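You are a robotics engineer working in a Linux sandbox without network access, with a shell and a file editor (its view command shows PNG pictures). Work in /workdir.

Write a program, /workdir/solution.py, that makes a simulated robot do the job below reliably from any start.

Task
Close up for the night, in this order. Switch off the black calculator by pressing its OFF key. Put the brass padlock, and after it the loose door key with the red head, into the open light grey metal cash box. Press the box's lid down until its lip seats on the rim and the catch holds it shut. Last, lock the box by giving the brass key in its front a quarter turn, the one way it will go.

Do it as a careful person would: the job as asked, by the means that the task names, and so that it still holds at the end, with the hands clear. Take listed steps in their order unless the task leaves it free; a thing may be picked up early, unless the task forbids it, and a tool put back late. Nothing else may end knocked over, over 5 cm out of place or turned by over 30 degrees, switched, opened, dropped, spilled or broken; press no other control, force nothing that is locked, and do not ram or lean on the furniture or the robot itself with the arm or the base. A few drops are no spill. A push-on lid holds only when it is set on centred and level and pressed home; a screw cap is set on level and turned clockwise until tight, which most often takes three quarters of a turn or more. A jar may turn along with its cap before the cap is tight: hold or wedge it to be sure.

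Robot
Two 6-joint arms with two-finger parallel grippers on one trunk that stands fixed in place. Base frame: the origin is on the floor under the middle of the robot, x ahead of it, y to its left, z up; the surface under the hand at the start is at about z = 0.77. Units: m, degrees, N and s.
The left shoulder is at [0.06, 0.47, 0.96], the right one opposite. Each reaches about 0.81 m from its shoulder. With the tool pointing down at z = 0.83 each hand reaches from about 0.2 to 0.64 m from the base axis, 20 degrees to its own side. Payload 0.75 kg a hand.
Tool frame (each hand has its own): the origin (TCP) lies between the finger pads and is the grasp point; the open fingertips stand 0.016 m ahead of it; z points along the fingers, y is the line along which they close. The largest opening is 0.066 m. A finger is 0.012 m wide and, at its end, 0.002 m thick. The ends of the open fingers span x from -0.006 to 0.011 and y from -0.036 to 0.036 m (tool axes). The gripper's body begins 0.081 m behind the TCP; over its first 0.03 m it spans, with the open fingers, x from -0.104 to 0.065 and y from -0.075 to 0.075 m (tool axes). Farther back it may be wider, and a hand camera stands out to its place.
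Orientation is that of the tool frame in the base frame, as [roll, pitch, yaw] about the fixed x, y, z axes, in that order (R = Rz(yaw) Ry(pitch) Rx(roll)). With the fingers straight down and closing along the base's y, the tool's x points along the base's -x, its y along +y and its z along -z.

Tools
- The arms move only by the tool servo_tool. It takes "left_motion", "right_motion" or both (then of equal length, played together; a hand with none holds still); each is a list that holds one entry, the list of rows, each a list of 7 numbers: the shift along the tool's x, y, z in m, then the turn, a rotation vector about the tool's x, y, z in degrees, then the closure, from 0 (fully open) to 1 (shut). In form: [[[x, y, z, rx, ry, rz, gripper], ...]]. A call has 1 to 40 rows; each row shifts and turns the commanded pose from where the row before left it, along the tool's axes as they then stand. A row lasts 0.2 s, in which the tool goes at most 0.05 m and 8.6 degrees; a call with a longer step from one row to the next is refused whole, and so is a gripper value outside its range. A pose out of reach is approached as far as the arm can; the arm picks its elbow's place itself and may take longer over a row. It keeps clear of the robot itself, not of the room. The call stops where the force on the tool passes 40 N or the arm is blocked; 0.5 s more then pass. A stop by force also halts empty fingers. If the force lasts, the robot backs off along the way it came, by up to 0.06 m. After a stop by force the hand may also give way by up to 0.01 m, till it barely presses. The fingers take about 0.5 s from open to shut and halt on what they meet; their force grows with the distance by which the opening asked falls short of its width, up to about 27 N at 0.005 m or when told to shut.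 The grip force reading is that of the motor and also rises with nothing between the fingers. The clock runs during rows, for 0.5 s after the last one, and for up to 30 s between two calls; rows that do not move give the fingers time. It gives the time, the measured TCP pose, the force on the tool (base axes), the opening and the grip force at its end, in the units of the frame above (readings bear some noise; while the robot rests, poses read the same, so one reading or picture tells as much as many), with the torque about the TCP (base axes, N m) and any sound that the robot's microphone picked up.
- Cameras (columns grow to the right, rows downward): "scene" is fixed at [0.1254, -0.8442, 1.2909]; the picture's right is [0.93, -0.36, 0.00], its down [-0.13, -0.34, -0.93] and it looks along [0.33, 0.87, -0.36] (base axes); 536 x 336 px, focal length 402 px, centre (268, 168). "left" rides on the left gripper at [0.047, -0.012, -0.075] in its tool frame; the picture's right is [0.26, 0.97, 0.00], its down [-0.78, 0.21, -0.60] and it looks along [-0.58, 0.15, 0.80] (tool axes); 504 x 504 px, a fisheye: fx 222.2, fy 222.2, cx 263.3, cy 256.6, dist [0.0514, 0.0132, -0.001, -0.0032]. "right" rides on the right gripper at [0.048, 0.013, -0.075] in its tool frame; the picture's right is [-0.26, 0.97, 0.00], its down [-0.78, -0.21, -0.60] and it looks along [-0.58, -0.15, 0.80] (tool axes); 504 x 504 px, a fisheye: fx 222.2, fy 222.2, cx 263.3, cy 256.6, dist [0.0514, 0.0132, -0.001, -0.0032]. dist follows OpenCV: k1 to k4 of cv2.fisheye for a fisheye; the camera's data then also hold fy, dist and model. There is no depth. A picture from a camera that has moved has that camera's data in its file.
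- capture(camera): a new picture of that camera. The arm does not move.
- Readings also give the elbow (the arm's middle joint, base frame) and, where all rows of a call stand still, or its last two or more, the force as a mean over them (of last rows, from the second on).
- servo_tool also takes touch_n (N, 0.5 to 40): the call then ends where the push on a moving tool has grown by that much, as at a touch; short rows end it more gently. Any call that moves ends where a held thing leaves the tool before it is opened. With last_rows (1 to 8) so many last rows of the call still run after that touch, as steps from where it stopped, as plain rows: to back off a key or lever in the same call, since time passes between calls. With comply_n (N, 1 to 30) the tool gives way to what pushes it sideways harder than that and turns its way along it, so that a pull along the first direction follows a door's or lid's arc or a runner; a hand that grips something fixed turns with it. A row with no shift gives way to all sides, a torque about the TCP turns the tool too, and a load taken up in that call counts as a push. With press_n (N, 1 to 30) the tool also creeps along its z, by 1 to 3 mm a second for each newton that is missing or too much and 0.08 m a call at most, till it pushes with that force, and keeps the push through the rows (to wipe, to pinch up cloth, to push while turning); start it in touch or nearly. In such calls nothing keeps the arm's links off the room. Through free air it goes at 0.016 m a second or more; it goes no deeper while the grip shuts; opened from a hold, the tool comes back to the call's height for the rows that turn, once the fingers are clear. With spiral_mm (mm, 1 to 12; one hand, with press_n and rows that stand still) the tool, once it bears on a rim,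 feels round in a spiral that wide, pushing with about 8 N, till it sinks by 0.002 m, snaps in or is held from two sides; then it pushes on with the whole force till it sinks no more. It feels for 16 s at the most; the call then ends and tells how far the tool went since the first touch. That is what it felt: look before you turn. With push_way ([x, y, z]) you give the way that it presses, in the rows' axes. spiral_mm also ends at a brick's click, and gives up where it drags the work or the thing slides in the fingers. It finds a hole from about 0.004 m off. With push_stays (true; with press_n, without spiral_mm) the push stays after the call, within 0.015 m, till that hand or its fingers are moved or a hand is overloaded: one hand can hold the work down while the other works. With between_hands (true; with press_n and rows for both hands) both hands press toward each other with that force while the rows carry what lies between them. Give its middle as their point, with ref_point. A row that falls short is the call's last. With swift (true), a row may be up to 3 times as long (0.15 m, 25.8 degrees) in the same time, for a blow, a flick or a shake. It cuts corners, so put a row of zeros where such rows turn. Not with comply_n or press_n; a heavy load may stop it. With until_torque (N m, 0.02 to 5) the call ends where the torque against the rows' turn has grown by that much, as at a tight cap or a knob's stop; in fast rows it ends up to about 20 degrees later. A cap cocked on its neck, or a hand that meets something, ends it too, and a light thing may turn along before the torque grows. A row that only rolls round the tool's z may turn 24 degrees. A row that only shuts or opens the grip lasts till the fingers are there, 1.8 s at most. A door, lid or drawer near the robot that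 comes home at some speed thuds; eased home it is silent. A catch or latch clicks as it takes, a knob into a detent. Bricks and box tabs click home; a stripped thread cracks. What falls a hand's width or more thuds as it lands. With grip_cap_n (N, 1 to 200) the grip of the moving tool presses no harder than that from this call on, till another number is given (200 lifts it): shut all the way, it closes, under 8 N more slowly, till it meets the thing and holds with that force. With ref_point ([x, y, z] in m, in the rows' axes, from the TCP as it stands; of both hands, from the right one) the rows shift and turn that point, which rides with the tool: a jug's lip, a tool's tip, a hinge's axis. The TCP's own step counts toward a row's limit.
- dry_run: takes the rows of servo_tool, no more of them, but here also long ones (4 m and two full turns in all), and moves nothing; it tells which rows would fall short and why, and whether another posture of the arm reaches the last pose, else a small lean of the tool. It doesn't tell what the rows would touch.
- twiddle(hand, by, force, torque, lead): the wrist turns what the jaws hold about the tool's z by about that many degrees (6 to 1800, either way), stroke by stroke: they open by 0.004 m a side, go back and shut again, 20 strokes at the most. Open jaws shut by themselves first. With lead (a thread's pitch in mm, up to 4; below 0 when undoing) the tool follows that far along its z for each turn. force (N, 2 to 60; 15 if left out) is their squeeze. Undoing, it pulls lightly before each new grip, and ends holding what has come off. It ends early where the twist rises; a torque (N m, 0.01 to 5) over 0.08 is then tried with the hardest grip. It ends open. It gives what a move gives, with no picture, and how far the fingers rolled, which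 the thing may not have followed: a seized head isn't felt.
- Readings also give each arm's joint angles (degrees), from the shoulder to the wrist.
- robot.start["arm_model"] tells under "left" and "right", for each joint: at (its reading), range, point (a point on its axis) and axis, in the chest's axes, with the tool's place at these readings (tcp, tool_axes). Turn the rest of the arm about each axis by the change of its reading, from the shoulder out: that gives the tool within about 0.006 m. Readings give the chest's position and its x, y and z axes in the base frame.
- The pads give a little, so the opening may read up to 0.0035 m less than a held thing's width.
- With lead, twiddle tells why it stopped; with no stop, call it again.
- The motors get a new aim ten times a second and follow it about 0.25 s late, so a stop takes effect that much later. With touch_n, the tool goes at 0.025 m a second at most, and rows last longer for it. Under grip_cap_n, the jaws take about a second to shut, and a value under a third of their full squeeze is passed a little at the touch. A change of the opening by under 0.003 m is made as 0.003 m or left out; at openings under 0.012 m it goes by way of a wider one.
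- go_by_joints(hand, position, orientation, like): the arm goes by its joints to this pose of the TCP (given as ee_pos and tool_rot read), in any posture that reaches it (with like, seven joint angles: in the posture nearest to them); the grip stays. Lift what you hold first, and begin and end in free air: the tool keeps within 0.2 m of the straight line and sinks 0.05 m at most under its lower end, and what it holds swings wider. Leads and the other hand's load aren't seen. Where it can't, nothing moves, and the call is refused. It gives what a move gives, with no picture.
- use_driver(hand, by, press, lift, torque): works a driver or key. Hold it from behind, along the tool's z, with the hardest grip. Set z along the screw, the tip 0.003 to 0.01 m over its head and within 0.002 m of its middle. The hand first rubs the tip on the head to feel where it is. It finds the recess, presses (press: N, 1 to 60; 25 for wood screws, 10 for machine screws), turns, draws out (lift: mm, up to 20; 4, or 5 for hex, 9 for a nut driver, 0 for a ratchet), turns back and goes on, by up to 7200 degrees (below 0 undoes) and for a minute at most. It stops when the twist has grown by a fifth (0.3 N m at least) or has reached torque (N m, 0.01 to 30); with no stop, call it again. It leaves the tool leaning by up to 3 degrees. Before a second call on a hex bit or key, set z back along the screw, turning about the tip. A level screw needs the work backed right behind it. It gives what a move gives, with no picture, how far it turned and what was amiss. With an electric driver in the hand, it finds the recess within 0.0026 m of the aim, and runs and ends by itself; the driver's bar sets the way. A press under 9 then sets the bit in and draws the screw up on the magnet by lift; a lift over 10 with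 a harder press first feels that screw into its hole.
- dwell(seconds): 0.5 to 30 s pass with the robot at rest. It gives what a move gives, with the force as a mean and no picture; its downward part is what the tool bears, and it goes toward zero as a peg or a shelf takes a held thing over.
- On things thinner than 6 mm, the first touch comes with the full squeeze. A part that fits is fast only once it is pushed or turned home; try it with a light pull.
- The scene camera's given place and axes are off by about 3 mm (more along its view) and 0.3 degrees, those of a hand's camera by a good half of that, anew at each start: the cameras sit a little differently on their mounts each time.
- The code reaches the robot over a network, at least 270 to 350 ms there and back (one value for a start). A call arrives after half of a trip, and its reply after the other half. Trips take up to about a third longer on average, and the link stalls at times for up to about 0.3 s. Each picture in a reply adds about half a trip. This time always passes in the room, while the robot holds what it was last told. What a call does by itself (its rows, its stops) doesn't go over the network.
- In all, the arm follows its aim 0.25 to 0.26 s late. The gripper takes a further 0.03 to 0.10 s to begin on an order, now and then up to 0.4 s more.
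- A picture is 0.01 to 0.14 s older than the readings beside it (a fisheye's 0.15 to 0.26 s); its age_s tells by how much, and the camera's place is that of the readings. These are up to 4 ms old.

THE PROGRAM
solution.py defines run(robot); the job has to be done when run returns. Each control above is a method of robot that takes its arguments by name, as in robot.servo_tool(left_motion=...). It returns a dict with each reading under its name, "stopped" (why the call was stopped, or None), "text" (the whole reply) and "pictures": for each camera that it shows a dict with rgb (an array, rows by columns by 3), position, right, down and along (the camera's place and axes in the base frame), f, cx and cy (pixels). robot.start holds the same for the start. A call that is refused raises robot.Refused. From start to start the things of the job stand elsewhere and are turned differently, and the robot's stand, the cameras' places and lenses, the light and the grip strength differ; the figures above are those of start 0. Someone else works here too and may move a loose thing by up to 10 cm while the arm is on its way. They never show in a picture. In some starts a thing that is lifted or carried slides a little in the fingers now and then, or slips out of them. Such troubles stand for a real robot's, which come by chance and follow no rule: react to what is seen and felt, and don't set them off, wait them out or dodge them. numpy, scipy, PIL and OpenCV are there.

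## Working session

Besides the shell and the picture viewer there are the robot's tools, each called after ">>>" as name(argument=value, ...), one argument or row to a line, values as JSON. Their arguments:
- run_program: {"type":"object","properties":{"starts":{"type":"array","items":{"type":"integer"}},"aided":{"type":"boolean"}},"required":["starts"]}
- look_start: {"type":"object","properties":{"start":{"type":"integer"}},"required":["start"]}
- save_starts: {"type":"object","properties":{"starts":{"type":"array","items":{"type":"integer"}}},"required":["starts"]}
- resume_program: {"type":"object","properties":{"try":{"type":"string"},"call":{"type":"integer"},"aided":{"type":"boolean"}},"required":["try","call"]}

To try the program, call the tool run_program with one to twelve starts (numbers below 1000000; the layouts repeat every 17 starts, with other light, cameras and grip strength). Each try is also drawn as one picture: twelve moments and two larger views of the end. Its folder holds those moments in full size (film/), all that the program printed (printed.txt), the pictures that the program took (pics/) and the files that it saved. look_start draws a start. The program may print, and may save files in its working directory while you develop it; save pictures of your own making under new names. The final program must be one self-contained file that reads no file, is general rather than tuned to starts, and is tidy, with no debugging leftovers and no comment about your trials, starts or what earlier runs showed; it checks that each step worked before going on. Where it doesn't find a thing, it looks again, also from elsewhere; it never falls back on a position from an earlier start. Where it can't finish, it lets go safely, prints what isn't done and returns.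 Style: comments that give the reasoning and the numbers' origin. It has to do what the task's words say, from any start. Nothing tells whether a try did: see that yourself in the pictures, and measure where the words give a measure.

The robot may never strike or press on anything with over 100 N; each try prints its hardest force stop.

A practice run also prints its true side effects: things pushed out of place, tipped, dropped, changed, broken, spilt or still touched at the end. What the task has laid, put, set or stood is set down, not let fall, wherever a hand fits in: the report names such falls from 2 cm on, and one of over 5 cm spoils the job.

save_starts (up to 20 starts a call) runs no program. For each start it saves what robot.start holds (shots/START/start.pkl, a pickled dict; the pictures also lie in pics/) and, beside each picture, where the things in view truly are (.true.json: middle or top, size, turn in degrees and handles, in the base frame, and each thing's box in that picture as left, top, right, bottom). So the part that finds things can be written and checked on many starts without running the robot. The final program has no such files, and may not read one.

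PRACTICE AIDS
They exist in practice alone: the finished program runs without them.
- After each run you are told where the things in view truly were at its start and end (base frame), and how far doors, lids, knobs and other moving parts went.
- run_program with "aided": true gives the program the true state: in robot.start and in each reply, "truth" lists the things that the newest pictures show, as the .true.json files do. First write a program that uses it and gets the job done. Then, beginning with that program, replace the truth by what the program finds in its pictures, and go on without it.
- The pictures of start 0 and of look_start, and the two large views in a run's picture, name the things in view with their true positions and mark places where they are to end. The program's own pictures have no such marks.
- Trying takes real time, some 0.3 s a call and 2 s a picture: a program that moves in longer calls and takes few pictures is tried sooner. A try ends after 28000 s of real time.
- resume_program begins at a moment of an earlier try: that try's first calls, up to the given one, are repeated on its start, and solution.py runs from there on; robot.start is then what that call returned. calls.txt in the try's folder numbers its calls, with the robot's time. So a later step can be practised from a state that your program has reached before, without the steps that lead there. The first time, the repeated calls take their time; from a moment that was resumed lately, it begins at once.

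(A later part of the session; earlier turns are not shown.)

```bash
cd /workdir; cat > /tmp/a.py <<'E'
import json,pickle,numpy as np
for s in range(17):
    T={}
    for c in ['scene','left','right']:
        for t in json.load(open(f'shots/{s}/pics/000_{c}.true.json'))['things']:
            T.setdefault((t['name'],'top' in t),t)
    print('---',s)
    for k,t in T.items():
        print('  ',{a:b for a,b in t.items() if a not in('box',)})
st=pickle.load(open('shots/0/start.pkl','rb'))
for k,v in st.items():
    if k!='pictures': print(k,v)
print({k:{a:(b if a!='rgb' else b.shape) for a,b in v.items()} for k,v in st['pictures'].items()})
E
python3 /tmp/a.py; python3 -m pip list 2>/dev/null; python3 -c "help('modules')" 2>/dev/null | tail -80
```

```text
--- 0
   {'name': 'off key', 'centre': [0.665, -0.183, 0.787], 'handles': [[0.665, -0.183, 0.789]], 'moves': 'slides', 'axis': [0.0, 0.0, -1.0], 'now': -0.0, 'shut_open': [0.0, 0.002]}
   {'name': 'padlock', 'centre': [0.421, -0.281, 0.779], 'size': [0.04, 0.062, 0.015], 'yaw': -155.0, 'tilt': 0, 'foot_top_z': [0.771, 0.786]}
   {'name': 'cash box', 'top': [0.5, 0.07, 0.775], 'size': [0.229, 0.147], 'yaw': -90.0}
   {'name': 'door key', 'centre': [0.476, -0.142, 0.772], 'size': [0.05, 0.023, 0.002], 'yaw': 3.0, 'tilt': 0, 'foot_top_z': [0.771, 0.774]}
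   {'name': 'cash box lid', 'centre': [0.63, 0.071, 0.905], 'handles': [[0.636, 0.072, 0.991]], 'moves': 'turns', 'axis': [0.0, 1.0, -0.01], 'pivot': [0.586, 0.07, 0.826], 'now': 105.0, 'shut_open': [0.0, 105.0]}
   {'name': 'cash box key', 'centre': [0.393, 0.07, 0.804], 'handles': [[0.391, 0.07, 0.804]], 'moves': 'turns', 'axis': [1.0, 0.0, 0.0], 'pivot': [0.412, 0.07, 0.804], 'now': 90.0, 'shut_open': [0.0, 90.0]}
   {'name': 'lace mat', 'centre': [0.37, -0.19, 0.771], 'size': [0.45, 0.27, 0.001], 'yaw': -89.0, 'tilt': 0, 'foot_top_z': [0.77, 0.771]}
   {'name': 'cash box', 'centre': [0.5, 0.07, 0.798], 'size': [0.25, 0.168, 0.053], 'yaw': -90.0, 'tilt': 1, 'foot_top_z': [0.77, 0.825]}
--- 1
   {'name': 'padlock', 'centre': [0.351, -0.185, 0.779], 'size': [0.04, 0.062, 0.015], 'yaw': 20.0, 'tilt': 0, 'foot_top_z': [0.771, 0.786]}
   {'name': 'cash box', 'top': [0.5, 0.12, 0.775], 'size': [0.229, 0.147], 'yaw': -90.0}
   {'name': 'door key', 'centre': [0.452, -0.098, 0.772], 'size': [0.05, 0.023, 0.002], 'yaw': -95.0, 'tilt': 0, 'foot_top_z': [0.771, 0.774]}
   {'name': 'cash box lid', 'centre': [0.63, 0.121, 0.905], 'handles': [[0.636, 0.122, 0.991]], 'moves': 'turns', 'axis': [0.0, 1.0, -0.01], 'pivot': [0.586, 0.12, 0.826], 'now': 105.0, 'shut_open': [0.0, 105.0]}
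   {'name': 'cash box key', 'centre': [0.393, 0.12, 0.804], 'handles': [[0.391, 0.12, 0.804]], 'moves': 'turns', 'axis': [1.0, 0.0, 0.0], 'pivot': [0.412, 0.12, 0.804], 'now': 90.0, 'shut_open': [0.0, 90.0]}
   {'name': 'cash box', 'centre': [0.5, 0.12, 0.798], 'size': [0.25, 0.168, 0.053], 'yaw': -90.0, 'tilt': 1, 'foot_top_z': [0.77, 0.825]}
--- 2
   {'name': 'off key', 'centre': [0.665, -0.183, 0.787], 'handles': [[0.665, -0.183, 0.789]], 'moves': 'slides', 'axis': [0.0, 0.0, -1.0], 'now': -0.0, 'shut_open': [0.0, 0.002]}
   {'name': 'padlock', 'centre': [0.346, -0.103, 0.779], 'size': [0.04, 0.062, 0.015], 'yaw': 119.0, 'tilt': 0, 'foot_top_z': [0.771, 0.786]}
   {'name': 'cash box', 'top': [0.5, 0.07, 0.775], 'size': [0.229, 0.147], 'yaw': -90.0}
   {'name': 'door key', 'centre': [0.481, -0.135, 0.772], 'size': [0.05, 0.023, 0.002], 'yaw': -155.0, 'tilt': 0, 'foot_top_z': [0.771, 0.774]}
   {'name': 'cash box lid', 'centre': [0.63, 0.071, 0.905], 'handles': [[0.636, 0.072, 0.991]], 'moves': 'turns', 'axis': [0.0, 1.0, -0.01], 'pivot': [0.586, 0.071, 0.826], 'now': 105.0, 'shut_open': [0.0, 105.0]}
   {'name': 'cash box key', 'centre': [0.393, 0.07, 0.804], 'handles': [[0.391, 0.07, 0.804]], 'moves': 'turns', 'axis': [1.0, 0.0, 0.0], 'pivot': [0.412, 0.07, 0.804], 'now': 90.0, 'shut_open': [0.0, 90.0]}
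   {'name': 'cash box', 'centre': [0.5, 0.07, 0.798], 'size': [0.25, 0.168, 0.053], 'yaw': -90.0, 'tilt': 1, 'foot_top_z': [0.77, 0.825]}
   {'name': 'fibre tag', 'centre': [0.61, 0.23, 0.771], 'size': [0.06, 0.1, 0.002], 'yaw': -90.0, 'tilt': 0, 'foot_top_z': [0.77, 0.772]}
--- 3
   {'name': 'padlock', 'centre': [0.385, -0.181, 0.779], 'size': [0.04, 0.062, 0.015], 'yaw': -113.0, 'tilt': 0, 'foot_top_z': [0.771, 0.786]}
   {'name': 'cash box', 'top': [0.5, 0.12, 0.775], 'size': [0.229, 0.147], 'yaw': -90.0}
   {'name': 'door key', 'centre': [0.418, -0.106, 0.772], 'size': [0.05, 0.023, 0.002], 'yaw': -122.0, 'tilt': 0, 'foot_top_z': [0.771, 0.774]}
   {'name': 'cash box lid', 'centre': [0.63, 0.121, 0.905], 'handles': [[0.636, 0.122, 0.991]], 'moves': 'turns', 'axis': [0.0, 1.0, -0.01], 'pivot': [0.586, 0.12, 0.826], 'now': 105.0, 'shut_open': [0.0, 105.0]}
   {'name': 'cash box key', 'centre': [0.393, 0.12, 0.804], 'handles': [[0.391, 0.12, 0.804]], 'moves': 'turns', 'axis': [1.0, 0.0, 0.0], 'pivot': [0.412, 0.12, 0.804], 'now': 90.0, 'shut_open': [0.0, 90.0]}
   {'name': 'cash box', 'centre': [0.5, 0.12, 0.798], 'size': [0.25, 0.168, 0.053], 'yaw': -90.0, 'tilt': 1, 'foot_top_z': [0.77, 0.825]}
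   {'name': 'lace mat', 'centre': [0.37, -0.14, 0.771], 'size': [0.45, 0.27, 0.001], 'yaw': -89.0, 'tilt': 0, 'foot_top_z': [0.77, 0.771]}
--- 4
   {'name': 'off key', 'centre': [0.665, -0.233, 0.787], 'handles': [[0.665, -0.233, 0.789]], 'moves': 'slides', 'axis': [0.0, 0.0, -1.0], 'now': -0.0, 'shut_open': [0.0, 0.002]}
   {'name': 'padlock', 'centre': [0.34, -0.1, 0.779], 'size': [0.04, 0.062, 0.015], 'yaw': -150.0, 'tilt': 0, 'foot_top_z': [0.771, 0.786]}
   {'name': 'cash box', 'top': [0.5, 0.02, 0.775], 'size': [0.229, 0.147], 'yaw': -90.0}
   {'name': 'door key', 'centre': [0.465, -0.18, 0.772], 'size': [0.05, 0.023, 0.002], 'yaw': 5.0, 'tilt': 0, 'foot_top_z': [0.771, 0.774]}
   {'name': 'cash box lid', 'centre': [0.63, 0.021, 0.905], 'handles': [[0.636, 0.022, 0.991]], 'moves': 'turns', 'axis': [0.0, 1.0, -0.01], 'pivot': [0.586, 0.021, 0.826], 'now': 105.0, 'shut_open': [0.0, 105.0]}
   {'name': 'cash box key', 'centre': [0.393, 0.02, 0.804], 'handles': [[0.391, 0.02, 0.804]], 'moves': 'turns', 'axis': [1.0, 0.0, 0.0], 'pivot': [0.412, 0.02, 0.804], 'now': 90.0, 'shut_open': [0.0, 90.0]}
   {'name': 'lace mat', 'centre': [0.37, -0.24, 0.771], 'size': [0.45, 0.27, 0.001], 'yaw': -88.0, 'tilt': 0, 'foot_top_z': [0.77, 0.771]}
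   {'name': 'cash box', 'centre': [0.5, 0.02, 0.798], 'size': [0.25, 0.168, 0.053], 'yaw': -90.0, 'tilt': 1, 'foot_top_z': [0.77, 0.825]}
--- 5
   {'name': 'padlock', 'centre': [0.413, -0.146, 0.779], 'size': [0.04, 0.062, 0.015], 'yaw': -46.0, 'tilt': 0, 'foot_top_z': [0.771, 0.786]}
   {'name': 'cash box', 'top': [0.5, 0.07, 0.775], 'size': [0.229, 0.147], 'yaw': -90.0}
   {'name': 'door key', 'centre': [0.49, -0.15, 0.772], 'size': [0.05, 0.023, 0.002], 'yaw': -90.0, 'tilt': 0, 'foot_top_z': [0.771, 0.774]}
   {'name': 'cash box lid', 'centre': [0.63, 0.071, 0.905], 'handles': [[0.636, 0.072, 0.991]], 'moves': 'turns', 'axis': [0.0, 1.0, -0.01], 'pivot': [0.586, 0.07, 0.826], 'now': 105.0, 'shut_open': [0.0, 105.0]}
   {'name': 'cash box key', 'centre': [0.393, 0.07, 0.804], 'handles': [[0.391, 0.07, 0.804]], 'moves': 'turns', 'axis': [1.0, 0.0, 0.0], 'pivot': [0.412, 0.07, 0.804], 'now': 90.0, 'shut_open': [0.0, 90.0]}
   {'name': 'cash box', 'centre': [0.5, 0.07, 0.798], 'size': [0.25, 0.168, 0.053], 'yaw': -90.0, 'tilt': 1, 'foot_top_z': [0.77, 0.825]}
--- 6
   {'name': 'off key', 'centre': [0.665, -0.283, 0.787], 'handles': [[0.665, -0.283, 0.789]], 'moves': 'slides', 'axis': [0.0, 0.0, -1.0], 'now': -0.0, 'shut_open': [0.0, 0.002]}
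   {'name': 'padlock', 'centre': [0.435, -0.331, 0.779], 'size': [0.04, 0.062, 0.015], 'yaw': -137.0, 'tilt': 0, 'foot_top_z': [0.771, 0.786]}
   {'name': 'cash box', 'top': [0.5, -0.03, 0.775], 'size': [0.229, 0.147], 'yaw': -90.0}
   {'name': 'door key', 'centre': [0.479, -0.244, 0.772], 'size': [0.05, 0.023, 0.002], 'yaw': -26.0, 'tilt': 0, 'foot_top_z': [0.771, 0.774]}
   {'name': 'cash box lid', 'centre': [0.63, -0.029, 0.905], 'handles': [[0.636, -0.028, 0.991]], 'moves': 'turns', 'axis': [0.0, 1.0, -0.01], 'pivot': [0.586, -0.029, 0.826], 'now': 105.0, 'shut_open': [0.0, 105.0]}
   {'name': 'cash box key', 'centre': [0.393, -0.03, 0.804], 'handles': [[0.391, -0.03, 0.804]], 'moves': 'turns', 'axis': [1.0, 0.0, 0.0], 'pivot': [0.412, -0.03, 0.804], 'now': 90.0, 'shut_open': [0.0, 90.0]}
   {'name': 'lace mat', 'centre': [0.37, -0.29, 0.771], 'size': [0.45, 0.27, 0.001], 'yaw': -88.0, 'tilt': 0, 'foot_top_z': [0.77, 0.771]}
   {'name': 'cash box', 'centre': [0.5, -0.03, 0.798], 'size': [0.25, 0.168, 0.053], 'yaw': -90.0, 'tilt': 1, 'foot_top_z': [0.77, 0.825]}
   {'name': 'clear key', 'centre': [0.655, -0.22, 0.787], 'handles': [[0.655, -0.22, 0.789]], 'moves': 'slides', 'axis': [0.0, 0.0, -1.0], 'now': -0.0, 'shut_open': [0.0, 0.002]}
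   {'name': 'minus key', 'centre': [0.658, -0.241, 0.787], 'handles': [[0.658, -0.241, 0.789]], 'moves': 'slides', 'axis': [0.0, 0.0, -1.0], 'now': -0.0, 'shut_open': [0.0, 0.002]}
   {'name': 'divide key', 'centre': [0.661, -0.262, 0.787], 'handles': [[0.661, -0.262, 0.789]], 'moves': 'slides', 'axis': [0.0, 0.0, -1.0], 'now': -0.0, 'shut_open': [0.0, 0.002]}
--- 7
   {'name': 'off key', 'centre': [0.665, -0.183, 0.787], 'handles': [[0.665, -0.183, 0.789]], 'moves': 'slides', 'axis': [0.0, 0.0, -1.0], 'now': -0.0, 'shut_open': [0.0, 0.002]}
   {'name': 'padlock', 'centre': [0.309, -0.185, 0.779], 'size': [0.04, 0.062, 0.015], 'yaw': -125.0, 'tilt': 0, 'foot_top_z': [0.771, 0.786]}
   {'name': 'cash box', 'top': [0.5, 0.07, 0.775], 'size': [0.229, 0.147], 'yaw': -90.0}
   {'name': 'door key', 'centre': [0.464, -0.151, 0.772], 'size': [0.05, 0.023, 0.002], 'yaw': -116.0, 'tilt': 0, 'foot_top_z': [0.771, 0.774]}
   {'name': 'cash box lid', 'centre': [0.63, 0.071, 0.905], 'handles': [[0.636, 0.072, 0.991]], 'moves': 'turns', 'axis': [0.0, 1.0, -0.01], 'pivot': [0.586, 0.071, 0.826], 'now': 105.0, 'shut_open': [0.0, 105.0]}
   {'name': 'cash box key', 'centre': [0.393, 0.07, 0.804], 'handles': [[0.391, 0.07, 0.804]], 'moves': 'turns', 'axis': [1.0, 0.0, 0.0], 'pivot': [0.412, 0.07, 0.804], 'now': 90.0, 'shut_open': [0.0, 90.0]}
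   {'name': 'lace mat', 'centre': [0.37, -0.19, 0.771], 'size': [0.45, 0.27, 0.001], 'yaw': -88.0, 'tilt': 0, 'foot_top_z': [0.77, 0.771]}
   {'name': 'cash box', 'centre': [0.5, 0.07, 0.798], 'size': [0.25, 0.168, 0.053], 'yaw': -90.0, 'tilt': 1, 'foot_top_z': [0.77, 0.825]}
--- 8
   {'name': 'padlock', 'centre': [0.354, -0.178, 0.779], 'size': [0.04, 0.062, 0.015], 'yaw': 15.0, 'tilt': 0, 'foot_top_z': [0.771, 0.786]}
   {'name': 'cash box', 'top': [0.5, 0.02, 0.775], 'size': [0.229, 0.147], 'yaw': -90.0}
   {'name': 'door key', 'centre': [0.453, -0.201, 0.772], 'size': [0.05, 0.023, 0.002], 'yaw': 155.0, 'tilt': 0, 'foot_top_z': [0.771, 0.774]}
   {'name': 'cash box lid', 'centre': [0.63, 0.021, 0.905], 'handles': [[0.636, 0.022, 0.991]], 'moves': 'turns', 'axis': [0.0, 1.0, -0.01], 'pivot': [0.586, 0.021, 0.826], 'now': 105.0, 'shut_open': [0.0, 105.0]}
   {'name': 'cash box key', 'centre': [0.393, 0.02, 0.804], 'handles': [[0.391, 0.02, 0.804]], 'moves': 'turns', 'axis': [1.0, 0.0, 0.0], 'pivot': [0.412, 0.02, 0.804], 'now': 90.0, 'shut_open': [0.0, 90.0]}
   {'name': 'cash box', 'centre': [0.5, 0.02, 0.798], 'size': [0.25, 0.168, 0.053], 'yaw': -90.0, 'tilt': 1, 'foot_top_z': [0.77, 0.825]}
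--- 9
   {'name': 'off key', 'centre': [0.665, -0.233, 0.787], 'handles': [[0.665, -0.233, 0.789]], 'moves': 'slides', 'axis': [0.0, 0.0, -1.0], 'now': -0.0, 'shut_open': [0.0, 0.002]}
   {'name': 'padlock', 'centre': [0.412, -0.318, 0.779], 'size': [0.04, 0.062, 0.015], 'yaw': 79.0, 'tilt': 0, 'foot_top_z': [0.771, 0.786]}
   {'name': 'cash box', 'top': [0.5, 0.02, 0.775], 'size': [0.229, 0.147], 'yaw': -90.0}
   {'name': 'door key', 'centre': [0.455, -0.194, 0.772], 'size': [0.05, 0.023, 0.002], 'yaw': -85.0, 'tilt': 0, 'foot_top_z': [0.771, 0.774]}
   {'name': 'cash box lid', 'centre': [0.63, 0.021, 0.905], 'handles': [[0.636, 0.022, 0.991]], 'moves': 'turns', 'axis': [0.0, 1.0, -0.01], 'pivot': [0.586, 0.02, 0.826], 'now': 105.0, 'shut_open': [0.0, 105.0]}
   {'name': 'cash box key', 'centre': [0.393, 0.02, 0.804], 'handles': [[0.391, 0.02, 0.804]], 'moves': 'turns', 'axis': [1.0, 0.0, 0.0], 'pivot': [0.412, 0.02, 0.804], 'now': 90.0, 'shut_open': [0.0, 90.0]}
   {'name': 'lace mat', 'centre': [0.37, -0.24, 0.771], 'size': [0.45, 0.27, 0.001], 'yaw': -89.0, 'tilt': 0, 'foot_top_z': [0.77, 0.771]}
   {'name': 'cash box', 'centre': [0.5, 0.02, 0.798], 'size': [0.25, 0.168, 0.053], 'yaw': -90.0, 'tilt': 1, 'foot_top_z': [0.77, 0.825]}
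--- 10
   {'name': 'off key', 'centre': [0.665, -0.183, 0.787], 'handles': [[0.665, -0.183, 0.789]], 'moves': 'slides', 'axis': [0.0, 0.0, -1.0], 'now': -0.0, 'shut_open': [0.0, 0.002]}
   {'name': 'padlock', 'centre': [0.411, -0.27, 0.779], 'size': [0.04, 0.062, 0.015], 'yaw': 47.0, 'tilt': 0, 'foot_top_z': [0.771, 0.786]}
   {'name': 'cash box', 'top': [0.5, 0.07, 0.775], 'size': [0.229, 0.147], 'yaw': -90.0}
   {'name': 'door key', 'centre': [0.463, -0.139, 0.772], 'size': [0.05, 0.023, 0.002], 'yaw': -100.0, 'tilt': 0, 'foot_top_z': [0.771, 0.774]}
   {'name': 'cash box lid', 'centre': [0.63, 0.071, 0.905], 'handles': [[0.636, 0.072, 0.991]], 'moves': 'turns', 'axis': [0.0, 1.0, -0.01], 'pivot': [0.586, 0.071, 0.826], 'now': 105.0, 'shut_open': [0.0, 105.0]}
   {'name': 'cash box key', 'centre': [0.393, 0.07, 0.804], 'handles': [[0.391, 0.07, 0.804]], 'moves': 'turns', 'axis': [1.0, 0.0, 0.0], 'pivot': [0.412, 0.07, 0.804], 'now': 90.0, 'shut_open': [0.0, 90.0]}
   {'name': 'cash box', 'centre': [0.5, 0.07, 0.798], 'size': [0.25, 0.168, 0.053], 'yaw': -90.0, 'tilt': 1, 'foot_top_z': [0.77, 0.825]}
   {'name': 'lace mat', 'centre': [0.37, -0.19, 0.771], 'size': [0.45, 0.27, 0.001], 'yaw': -88.0, 'tilt': 0, 'foot_top_z': [0.77, 0.771]}
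--- 11
   {'name': 'off key', 'centre': [0.665, -0.283, 0.787], 'handles': [[0.665, -0.283, 0.789]], 'moves': 'slides', 'axis': [0.0, 0.0, -1.0], 'now': -0.0, 'shut_open': [0.0, 0.002]}
   {'name': 'padlock', 'centre': [0.438, -0.326, 0.779], 'size': [0.04, 0.062, 0.015], 'yaw': 18.0, 'tilt': 0, 'foot_top_z': [0.771, 0.786]}
   {'name': 'cash box', 'top': [0.5, -0.03, 0.775], 'size': [0.229, 0.147], 'yaw': -90.0}
   {'name': 'door key', 'centre': [0.416, -0.249, 0.772], 'size': [0.05, 0.023, 0.002], 'yaw': -161.0, 'tilt': 0, 'foot_top_z': [0.771, 0.774]}
   {'name': 'cash box lid', 'centre': [0.63, -0.029, 0.905], 'handles': [[0.636, -0.028, 0.991]], 'moves': 'turns', 'axis': [0.0, 1.0, -0.01], 'pivot': [0.586, -0.029, 0.826], 'now': 105.0, 'shut_open': [0.0, 105.0]}
   {'name': 'cash box key', 'centre': [0.393, -0.03, 0.804], 'handles': [[0.391, -0.03, 0.804]], 'moves': 'turns', 'axis': [1.0, 0.0, 0.0], 'pivot': [0.412, -0.03, 0.804], 'now': 90.0, 'shut_open': [0.0, 90.0]}
   {'name': 'lace mat', 'centre': [0.37, -0.29, 0.771], 'size': [0.45, 0.27, 0.001], 'yaw': -88.0, 'tilt': 0, 'foot_top_z': [0.77, 0.771]}
   {'name': 'cash box', 'centre': [0.5, -0.03, 0.798], 'size': [0.25, 0.168, 0.053], 'yaw': -90.0, 'tilt': 1, 'foot_top_z': [0.77, 0.825]}
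   {'name': 'clear key', 'centre': [0.655, -0.22, 0.787], 'handles': [[0.655, -0.22, 0.789]], 'moves': 'slides', 'axis': [0.0, 0.0, -1.0], 'now': -0.0, 'shut_open': [0.0, 0.002]}
   {'name': 'minus key', 'centre': [0.658, -0.241, 0.787], 'handles': [[0.658, -0.241, 0.789]], 'moves': 'slides', 'axis': [0.0, 0.0, -1.0], 'now': -0.0, 'shut_open': [0.0, 0.002]}
   {'name': 'divide key', 'centre': [0.661, -0.262, 0.787], 'handles': [[0.661, -0.262, 0.789]], 'moves': 'slides', 'axis': [0.0, 0.0, -1.0], 'now': -0.0, 'shut_open': [0.0, 0.002]}
--- 12
   {'name': 'padlock', 'centre': [0.442, -0.222, 0.779], 'size': [0.04, 0.062, 0.015], 'yaw': 45.0, 'tilt': 0, 'foot_top_z': [0.771, 0.786]}
   {'name': 'cash box', 'top': [0.5, 0.07, 0.775], 'size': [0.229, 0.147], 'yaw': -90.0}
   {'name': 'door key', 'centre': [0.47, -0.148, 0.772], 'size': [0.05, 0.023, 0.002], 'yaw': -15.0, 'tilt': 0, 'foot_top_z': [0.771, 0.774]}
   {'name': 'cash box lid', 'centre': [0.63, 0.071, 0.905], 'handles': [[0.636, 0.072, 0.991]], 'moves': 'turns', 'axis': [0.0, 1.0, -0.01], 'pivot': [0.586, 0.071, 0.826], 'now': 105.0, 'shut_open': [0.0, 105.0]}
   {'name': 'cash box key', 'centre': [0.393, 0.07, 0.804], 'handles': [[0.391, 0.07, 0.804]], 'moves': 'turns', 'axis': [1.0, 0.0, 0.0], 'pivot': [0.412, 0.07, 0.804], 'now': 90.0, 'shut_open': [0.0, 90.0]}
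   {'name': 'cash box', 'centre': [0.5, 0.07, 0.798], 'size': [0.25, 0.168, 0.053], 'yaw': -90.0, 'tilt': 1, 'foot_top_z': [0.77, 0.825]}
   {'name': 'fibre tag', 'centre': [0.61, 0.23, 0.771], 'size': [0.06, 0.1, 0.002], 'yaw': -90.0, 'tilt': 0, 'foot_top_z': [0.77, 0.772]}
--- 13
   {'name': 'off key', 'centre': [0.665, -0.233, 0.787], 'handles': [[0.665, -0.233, 0.789]], 'moves': 'slides', 'axis': [0.0, 0.0, -1.0], 'now': -0.0, 'shut_open': [0.0, 0.002]}
   {'name': 'padlock', 'centre': [0.302, -0.11, 0.779], 'size': [0.04, 0.062, 0.015], 'yaw': 89.0, 'tilt': 0, 'foot_top_z': [0.771, 0.786]}
   {'name': 'cash box', 'top': [0.5, 0.02, 0.775], 'size': [0.229, 0.147], 'yaw': -90.0}
   {'name': 'door key', 'centre': [0.446, -0.184, 0.772], 'size': [0.05, 0.023, 0.002], 'yaw': -14.0, 'tilt': 0, 'foot_top_z': [0.771, 0.774]}
   {'name': 'cash box lid', 'centre': [0.63, 0.021, 0.905], 'handles': [[0.636, 0.022, 0.991]], 'moves': 'turns', 'axis': [0.0, 1.0, -0.01], 'pivot': [0.586, 0.021, 0.826], 'now': 105.0, 'shut_open': [0.0, 105.0]}
   {'name': 'cash box key', 'centre': [0.393, 0.02, 0.804], 'handles': [[0.391, 0.02, 0.804]], 'moves': 'turns', 'axis': [1.0, 0.0, 0.0], 'pivot': [0.412, 0.02, 0.804], 'now': 90.0, 'shut_open': [0.0, 90.0]}
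   {'name': 'cash box', 'centre': [0.5, 0.02, 0.798], 'size': [0.25, 0.168, 0.053], 'yaw': -90.0, 'tilt': 1, 'foot_top_z': [0.77, 0.825]}
--- 14
   {'name': 'padlock', 'centre': [0.277, -0.08, 0.779], 'size': [0.04, 0.062, 0.015], 'yaw': -59.0, 'tilt': 0, 'foot_top_z': [0.771, 0.786]}
   {'name': 'cash box', 'top': [0.5, 0.07, 0.775], 'size': [0.229, 0.147], 'yaw': -90.0}
   {'name': 'door key', 'centre': [0.461, -0.135, 0.772], 'size': [0.05, 0.023, 0.002], 'yaw': -84.0, 'tilt': 0, 'foot_top_z': [0.771, 0.774]}
   {'name': 'cash box lid', 'centre': [0.63, 0.071, 0.905], 'handles': [[0.636, 0.072, 0.991]], 'moves': 'turns', 'axis': [0.0, 1.0, -0.01], 'pivot': [0.586, 0.07, 0.826], 'now': 105.0, 'shut_open': [0.0, 105.0]}
   {'name': 'cash box key', 'centre': [0.393, 0.07, 0.804], 'handles': [[0.391, 0.07, 0.804]], 'moves': 'turns', 'axis': [1.0, 0.0, 0.0], 'pivot': [0.412, 0.07, 0.804], 'now': 90.0, 'shut_open': [0.0, 90.0]}
   {'name': 'cash box', 'centre': [0.5, 0.07, 0.798], 'size': [0.25, 0.168, 0.053], 'yaw': -90.0, 'tilt': 1, 'foot_top_z': [0.77, 0.825]}
--- 15
   {'name': 'padlock', 'centre': [0.476, -0.233, 0.779], 'size': [0.04, 0.062, 0.015], 'yaw': -71.0, 'tilt': 0, 'foot_top_z': [0.771, 0.786]}
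   {'name': 'cash box', 'top': [0.55, 0.07, 0.775], 'size': [0.229, 0.147], 'yaw': -90.0}
   {'name': 'door key', 'centre': [0.495, -0.154, 0.772], 'size': [0.05, 0.023, 0.002], 'yaw': 33.0, 'tilt': 0, 'foot_top_z': [0.771, 0.774]}
   {'name': 'cash box lid', 'centre': [0.68, 0.071, 0.905], 'handles': [[0.686, 0.072, 0.991]], 'moves': 'turns', 'axis': [0.0, 1.0, -0.01], 'pivot': [0.636, 0.07, 0.826], 'now': 105.0, 'shut_open': [0.0, 105.0]}
   {'name': 'cash box key', 'centre': [0.443, 0.07, 0.804], 'handles': [[0.441, 0.07, 0.804]], 'moves': 'turns', 'axis': [1.0, 0.0, 0.0], 'pivot': [0.462, 0.07, 0.804], 'now': 90.0, 'shut_open': [0.0, 90.0]}
   {'name': 'cash box', 'centre': [0.55, 0.07, 0.798], 'size': [0.25, 0.168, 0.053], 'yaw': -90.0, 'tilt': 1, 'foot_top_z': [0.77, 0.825]}
--- 16
   {'name': 'off key', 'centre': [0.665, -0.233, 0.787], 'handles': [[0.665, -0.233, 0.789]], 'moves': 'slides', 'axis': [0.0, 0.0, -1.0], 'now': -0.0, 'shut_open': [0.0, 0.002]}
   {'name': 'padlock', 'centre': [0.317, -0.238, 0.779], 'size': [0.04, 0.062, 0.015], 'yaw': -149.0, 'tilt': 0, 'foot_top_z': [0.771, 0.786]}
   {'name': 'cash box', 'top': [0.5, 0.02, 0.775], 'size': [0.229, 0.147], 'yaw': -90.0}
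   {'name': 'door key', 'centre': [0.452, -0.211, 0.772], 'size': [0.05, 0.023, 0.002], 'yaw': -71.0, 'tilt': 0, 'foot_top_z': [0.771, 0.774]}
   {'name': 'cash box lid', 'centre': [0.63, 0.021, 0.905], 'handles': [[0.636, 0.022, 0.991]], 'moves': 'turns', 'axis': [0.0, 1.0, -0.01], 'pivot': [0.586, 0.02, 0.826], 'now': 105.0, 'shut_open': [0.0, 105.0]}
   {'name': 'cash box key', 'centre': [0.393, 0.02, 0.804], 'handles': [[0.391, 0.02, 0.804]], 'moves': 'turns', 'axis': [1.0, 0.0, 0.0], 'pivot': [0.412, 0.02, 0.804], 'now': 90.0, 'shut_open': [0.0, 90.0]}
   {'name': 'lace mat', 'centre': [0.37, -0.24, 0.771], 'size': [0.45, 0.27, 0.001], 'yaw': -89.0, 'tilt': 0, 'foot_top_z': [0.77, 0.771]}
   {'name': 'cash box', 'centre': [0.5, 0.02, 0.798], 'size': [0.25, 0.168, 0.053], 'yaw': -90.0, 'tilt': 1, 'foot_top_z': [0.77, 0.825]}
stopped None
text clock: 0.0
left_ee_pos: [0.262, 0.1248, 1.1275]
left_tool_rot: [179.4, -0.3, 179.9]
left_ft_force: [-0.1, 1.6, 0.4]
left_torque: [-0.05, -0.01, 0.01]
left_finger_gap: 0.066
left_gripper_force: 0.1
left_joint angles: [59.7, 10.6, 0.0, 63.3, 0.0, 106.8, 59.5]
left_elbow: [0.118, 0.3721, 1.244]
right_ee_pos: [0.3156, -0.1609, 1.0958]
right_tool_rot: [-179.4, -0.5, -179.9]
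right_ft_force: [0.5, 0.4, 0.2]
right_torque: [0.01, -0.05, -0.03]
right_finger_gap: 0.066
right_gripper_force: 0.1
right_joint angles: [50.4, 9.4, 0.0, 71.1, 0.0, 100.3, 50.2]
right_elbow: [0.1292, -0.3867, 1.2461]
chest position: [0.0, 0.0002, 0.96]
chest axes: [[1.0, -0.0002, 0.0], [0.0002, 1.0, 0.0], [0.0, 0.0, 1.0]]
clock 0.0
left_ee_pos [0.262, 0.1248, 1.1275]
left_tool_rot [179.4, -0.3, 179.9]
left_ft_force [-0.1, 1.6, 0.4]
left_torque [-0.05, -0.01, 0.01]
left_finger_gap 0.066
left_gripper_force 0.1
left_joint angles [59.7, 10.6, 0.0, 63.3, 0.0, 106.8, 59.5]
left_elbow [0.118, 0.3721, 1.244]
right_ee_pos [0.3156, -0.1609, 1.0958]
right_tool_rot [-179.4, -0.5, -179.9]
right_ft_force [0.5, 0.4, 0.2]
right_torque [0.01, -0.05, -0.03]
right_finger_gap 0.066
right_gripper_force 0.1
right_joint angles [50.4, 9.4, 0.0, 71.1, 0.0, 100.3, 50.2]
right_elbow [0.1292, -0.3867, 1.2461]
chest position [0.0, 0.0002, 0.96]
chest axes [[1.0, -0.0002, 0.0], [0.0002, 1.0, 0.0], [0.0, 0.0, 1.0]]
arm_model {'left': {'at': [59.68, 10.61, 0.0, 63.27, -0.03, 106.8, 59.52], 'range': [[-175.0, 175.0], [-104.0, 70.0], [0.0, 0.0], [2.0, 178.0], [-175.0, 175.0], [-105.0, 126.0], [-175.0, 175.0]], 'point': [[0.06, 0.47, -0.0481], [0.06, 0.47, 0.0], [0.06, 0.47, 0.0], [0.1174, 0.3718, 0.2839], [0.2144, 0.2059, 0.3394], [0.2629, 0.123, 0.3672], [0.2624, 0.1241, 0.2624]], 'axis': [[0.0, 0.0, -1.0], [0.8632, 0.5048, 0.0], [0.0, 0.0, 0.0], [0.8632, 0.5048, 0.0], [-0.485, 0.8293, -0.2776], [0.8631, 0.505, 0.0006], [0.0055, -0.0105, 0.9999]], 'slides': [False, False, False, False, False, False, False], 'tcp': [0.2619, 0.1251, 0.1675], 'tool_axes': [[-1.0, 0.0018, 0.0047], [0.0019, 0.9999, 0.0105], [-0.0047, 0.0105, -0.9999]]}, 'right': {'at': [50.39, 9.43, 0.0, 71.09, 0.01, 100.25, 50.25], 'range':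 [[-175.0, 175.0], [-104.0, 70.0], [0.0, 0.0], [2.0, 178.0], [-175.0, 175.0], [-105.0, 126.0], [-175.0, 175.0]], 'point': [[0.06, -0.47, -0.048], [0.06, -0.47, 0.0], [0.06, -0.47, 0.0], [0.1288, -0.3869, 0.2862], [0.2546, -0.2349, 0.3191], [0.3174, -0.1589, 0.3356], [0.3165, -0.16, 0.2308]], 'axis': [[0.0, 0.0, 1.0], [-0.7704, 0.6375, 0.0], [0.0, 0.0, 0.0], [-0.7704, 0.6375, 0.0], [0.6288, 0.7599, 0.1646], [-0.7704, 0.6375, 0.0001], [-0.0088, -0.0104, -0.9999]], 'slides': [False, False, False, False, False, False, False], 'tcp': [0.3158, -0.161, 0.1359], 'tool_axes': [[-1.0, -0.0018, 0.008], [-0.0018, 0.9999, -0.0104], [-0.008, -0.0104, -0.9999]]}}
{'scene': {'position': array([ 0.1254, -0.8442,  1.2909]), 'right': array([ 0.9341, -0.357 ,  0.    ]), 'down': array([-0.1293, -0.3382, -0.9322]), 'along': array([ 0.3328,  0.8707, -0.362 ]), 'f': 402.4, 'cx': 268.0, 'cy': 168.0, 'age_s': 0.039, 'rgb': (336, 536, 3)}, 'right': {'position': array([ 0.2688, -0.1477,  1.1713]), 'right': array([ 0.2552,  0.9668, -0.0124]), 'down': array([ 0.7808, -0.1985,  0.5924]), 'along': array([ 0.5703, -0.1609, -0.8055]), 'f': 222.2, 'cx': 263.3, 'cy': 256.6, 'fy': 222.2, 'dist': array([ 0.0514,  0.0132, -0.001 , -0.0032]), 'model': 'fisheye', 'age_s': 0.23, 'rgb': (504, 504, 3)}, 'left': {'position': array([0.2154, 0.1119, 1.2025]), 'right': array([-0.2536,  0.9672,  0.0114]), 'down': array([0.7793, 0.1974, 0.5948]), 'along': array([ 0.573 ,  0.1597, -0.8038]), 'f': 222.2, 'cx': 263.3, 'cy': 256.6, 'fy': 222.2, 'dist': array([ 0.0514,  0.0132, -0.001 , -0.0032]), 'model': 'fisheye', 'age_s': 0.19, 'rgb': (504, 504, 3)}}
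__future__          _string             fileinput           resource
__hello__           _strptime           fnmatch             rlcompleter
__phello__          _struct             fractions           robot_link
_abc                _suggestions        fsspec              runpy
_aix_support        _symtable           ftplib              sched
_android_support    _sysconfig          functools           scipy
_apple_support      _sysconfigdata__linux_x86_64-linux-gnu gc                  secrets
_ast                _testbuffer         genericpath         select
_asyncio            _testcapi           getopt              selectors
_bisect             _testclinic         getpass             shelve
_blake2             _testclinic_limited gettext             shlex
_bz2                _testexternalinspection glfw                shutil
_codecs             _testimportmultiple glob                signal
_codecs_cn          _testinternalcapi   graphlib            site
_codecs_hk          _testlimitedcapi    grp                 smtplib
_codecs_iso2022     _testmultiphase     gzip                socket
_codecs_jp          _testsinglephase    hashlib             socketserver
_codecs_kr          _thread             heapq               sqlite3
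_codecs_tw          _threading_local    hmac                sre_compile
_collections        _tokenize           html                sre_constants
_collections_abc    _tracemalloc        http                sre_parse
_colorize           _typing             idlelib             ssl
_compat_pickle      _uuid               imaplib             stat
_compression        _warnings           importlib           statistics
_contextvars        _weakref            importlib_resources string
_csv                _weakrefset         inspect             stringprep
_ctypes             _xxtestfuzz         io                  struct
_ctypes_test        _zoneinfo           ipaddress           subprocess
_curses             abc                 itertools           symtable
_curses_panel       absl                json                sys
_datetime           antigravity         keyword             sysconfig
_dbm                argparse            linecache           syslog
_decimal            array               locale              tabnanny
_elementtree        ast                 logging             tarfile
_functools          asyncio             lzma                tempfile
_gdbm               atexit              mailbox             termios
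_hashlib            base64              marshal             test
_heapq              bdb                 math                textwrap
_imp                binascii            mimetypes           this
_interpchannels     bisect              mmap                threading
_interpqueues       builtins            modulefinder        time
_interpreters       bz2                 mujoco              timeit
_io                 cProfile            multiprocessing     tkinter
_ios_support        calendar            netrc               token
_json               cmath               ntpath              tokenize
_locale             cmd                 nturl2path          tomllib
_lsprof             code                numbers             trace
_lzma               codecs              numpy               traceback
_markupbase         codeop              opcode              tracemalloc
_md5                collections         operator            tty
_multibytecodec     colorsys            optparse            turtle
_multiprocessing    compileall          os                  turtledemo
_opcode             concurrent          pathlib             types
_opcode_metadata    configparser        pdb                 typing
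_operator           contextlib          pickle              typing_extensions
_osx_support        contextvars         pickletools         unicodedata
_pickle             copy                pkgutil             unittest
_posixshmem         copyreg             platform            urllib
_posixsubprocess    csv                 plistlib            uuid
_py_abc             ctypes              poplib              venv
_pydatetime         curses              posix               warnings
_pydecimal          cv2                 posixpath           wave
_pyio               dataclasses         pprint              weakref
_pylong             datetime            profile             webbrowser
_pyrepl             dbm                 pstats              wsgiref
_queue              decimal             pty                 xml
_random             difflib             pwd                 xmlrpc
_sha1               dis                 py_compile          xxlimited
_sha2               doctest             pyclbr              xxlimited_35
_sha3               email               pydoc               xxsubtype
_signal             encodings           pydoc_data          zipapp
_sitebuiltins       ensurepip           pyexpat             zipfile
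_socket             enum                queue               zipimport
_sqlite3            errno               quopri              zipp
_sre                etils               random              zlib
_ssl                faulthandler        re                  zoneinfo

Enter any module name to get more help.  Or, type "modules spam" to search
for modules whose name or summary contain the string "spam".
```

```bash
cd /workdir; mkdir -p v; cat > /tmp/m.py <<'E'
import cv2,numpy as np
for c,n,cols in [('scene',[0,1,2,3,4,5,6,7,8],3),('scene',[9,10,11,12,13,14,15,16,0],3),('right',[1,2,3,4,5,6],3)]:
    ims=[cv2.imread(f'shots/{s}/pics/000_{c}.png') for s in n]
    for s,i in zip(n,ims): cv2.putText(i,str(s),(5,20),0,0.7,(0,255,255),2)
    cv2.imwrite(f'v/m_{c}_{n[0]}.png',np.vstack([np.hstack(ims[i:i+cols]) for i in range(0,len(ims),cols)]))
E
python3 /tmp/m.py
```

```text
(no output)
```

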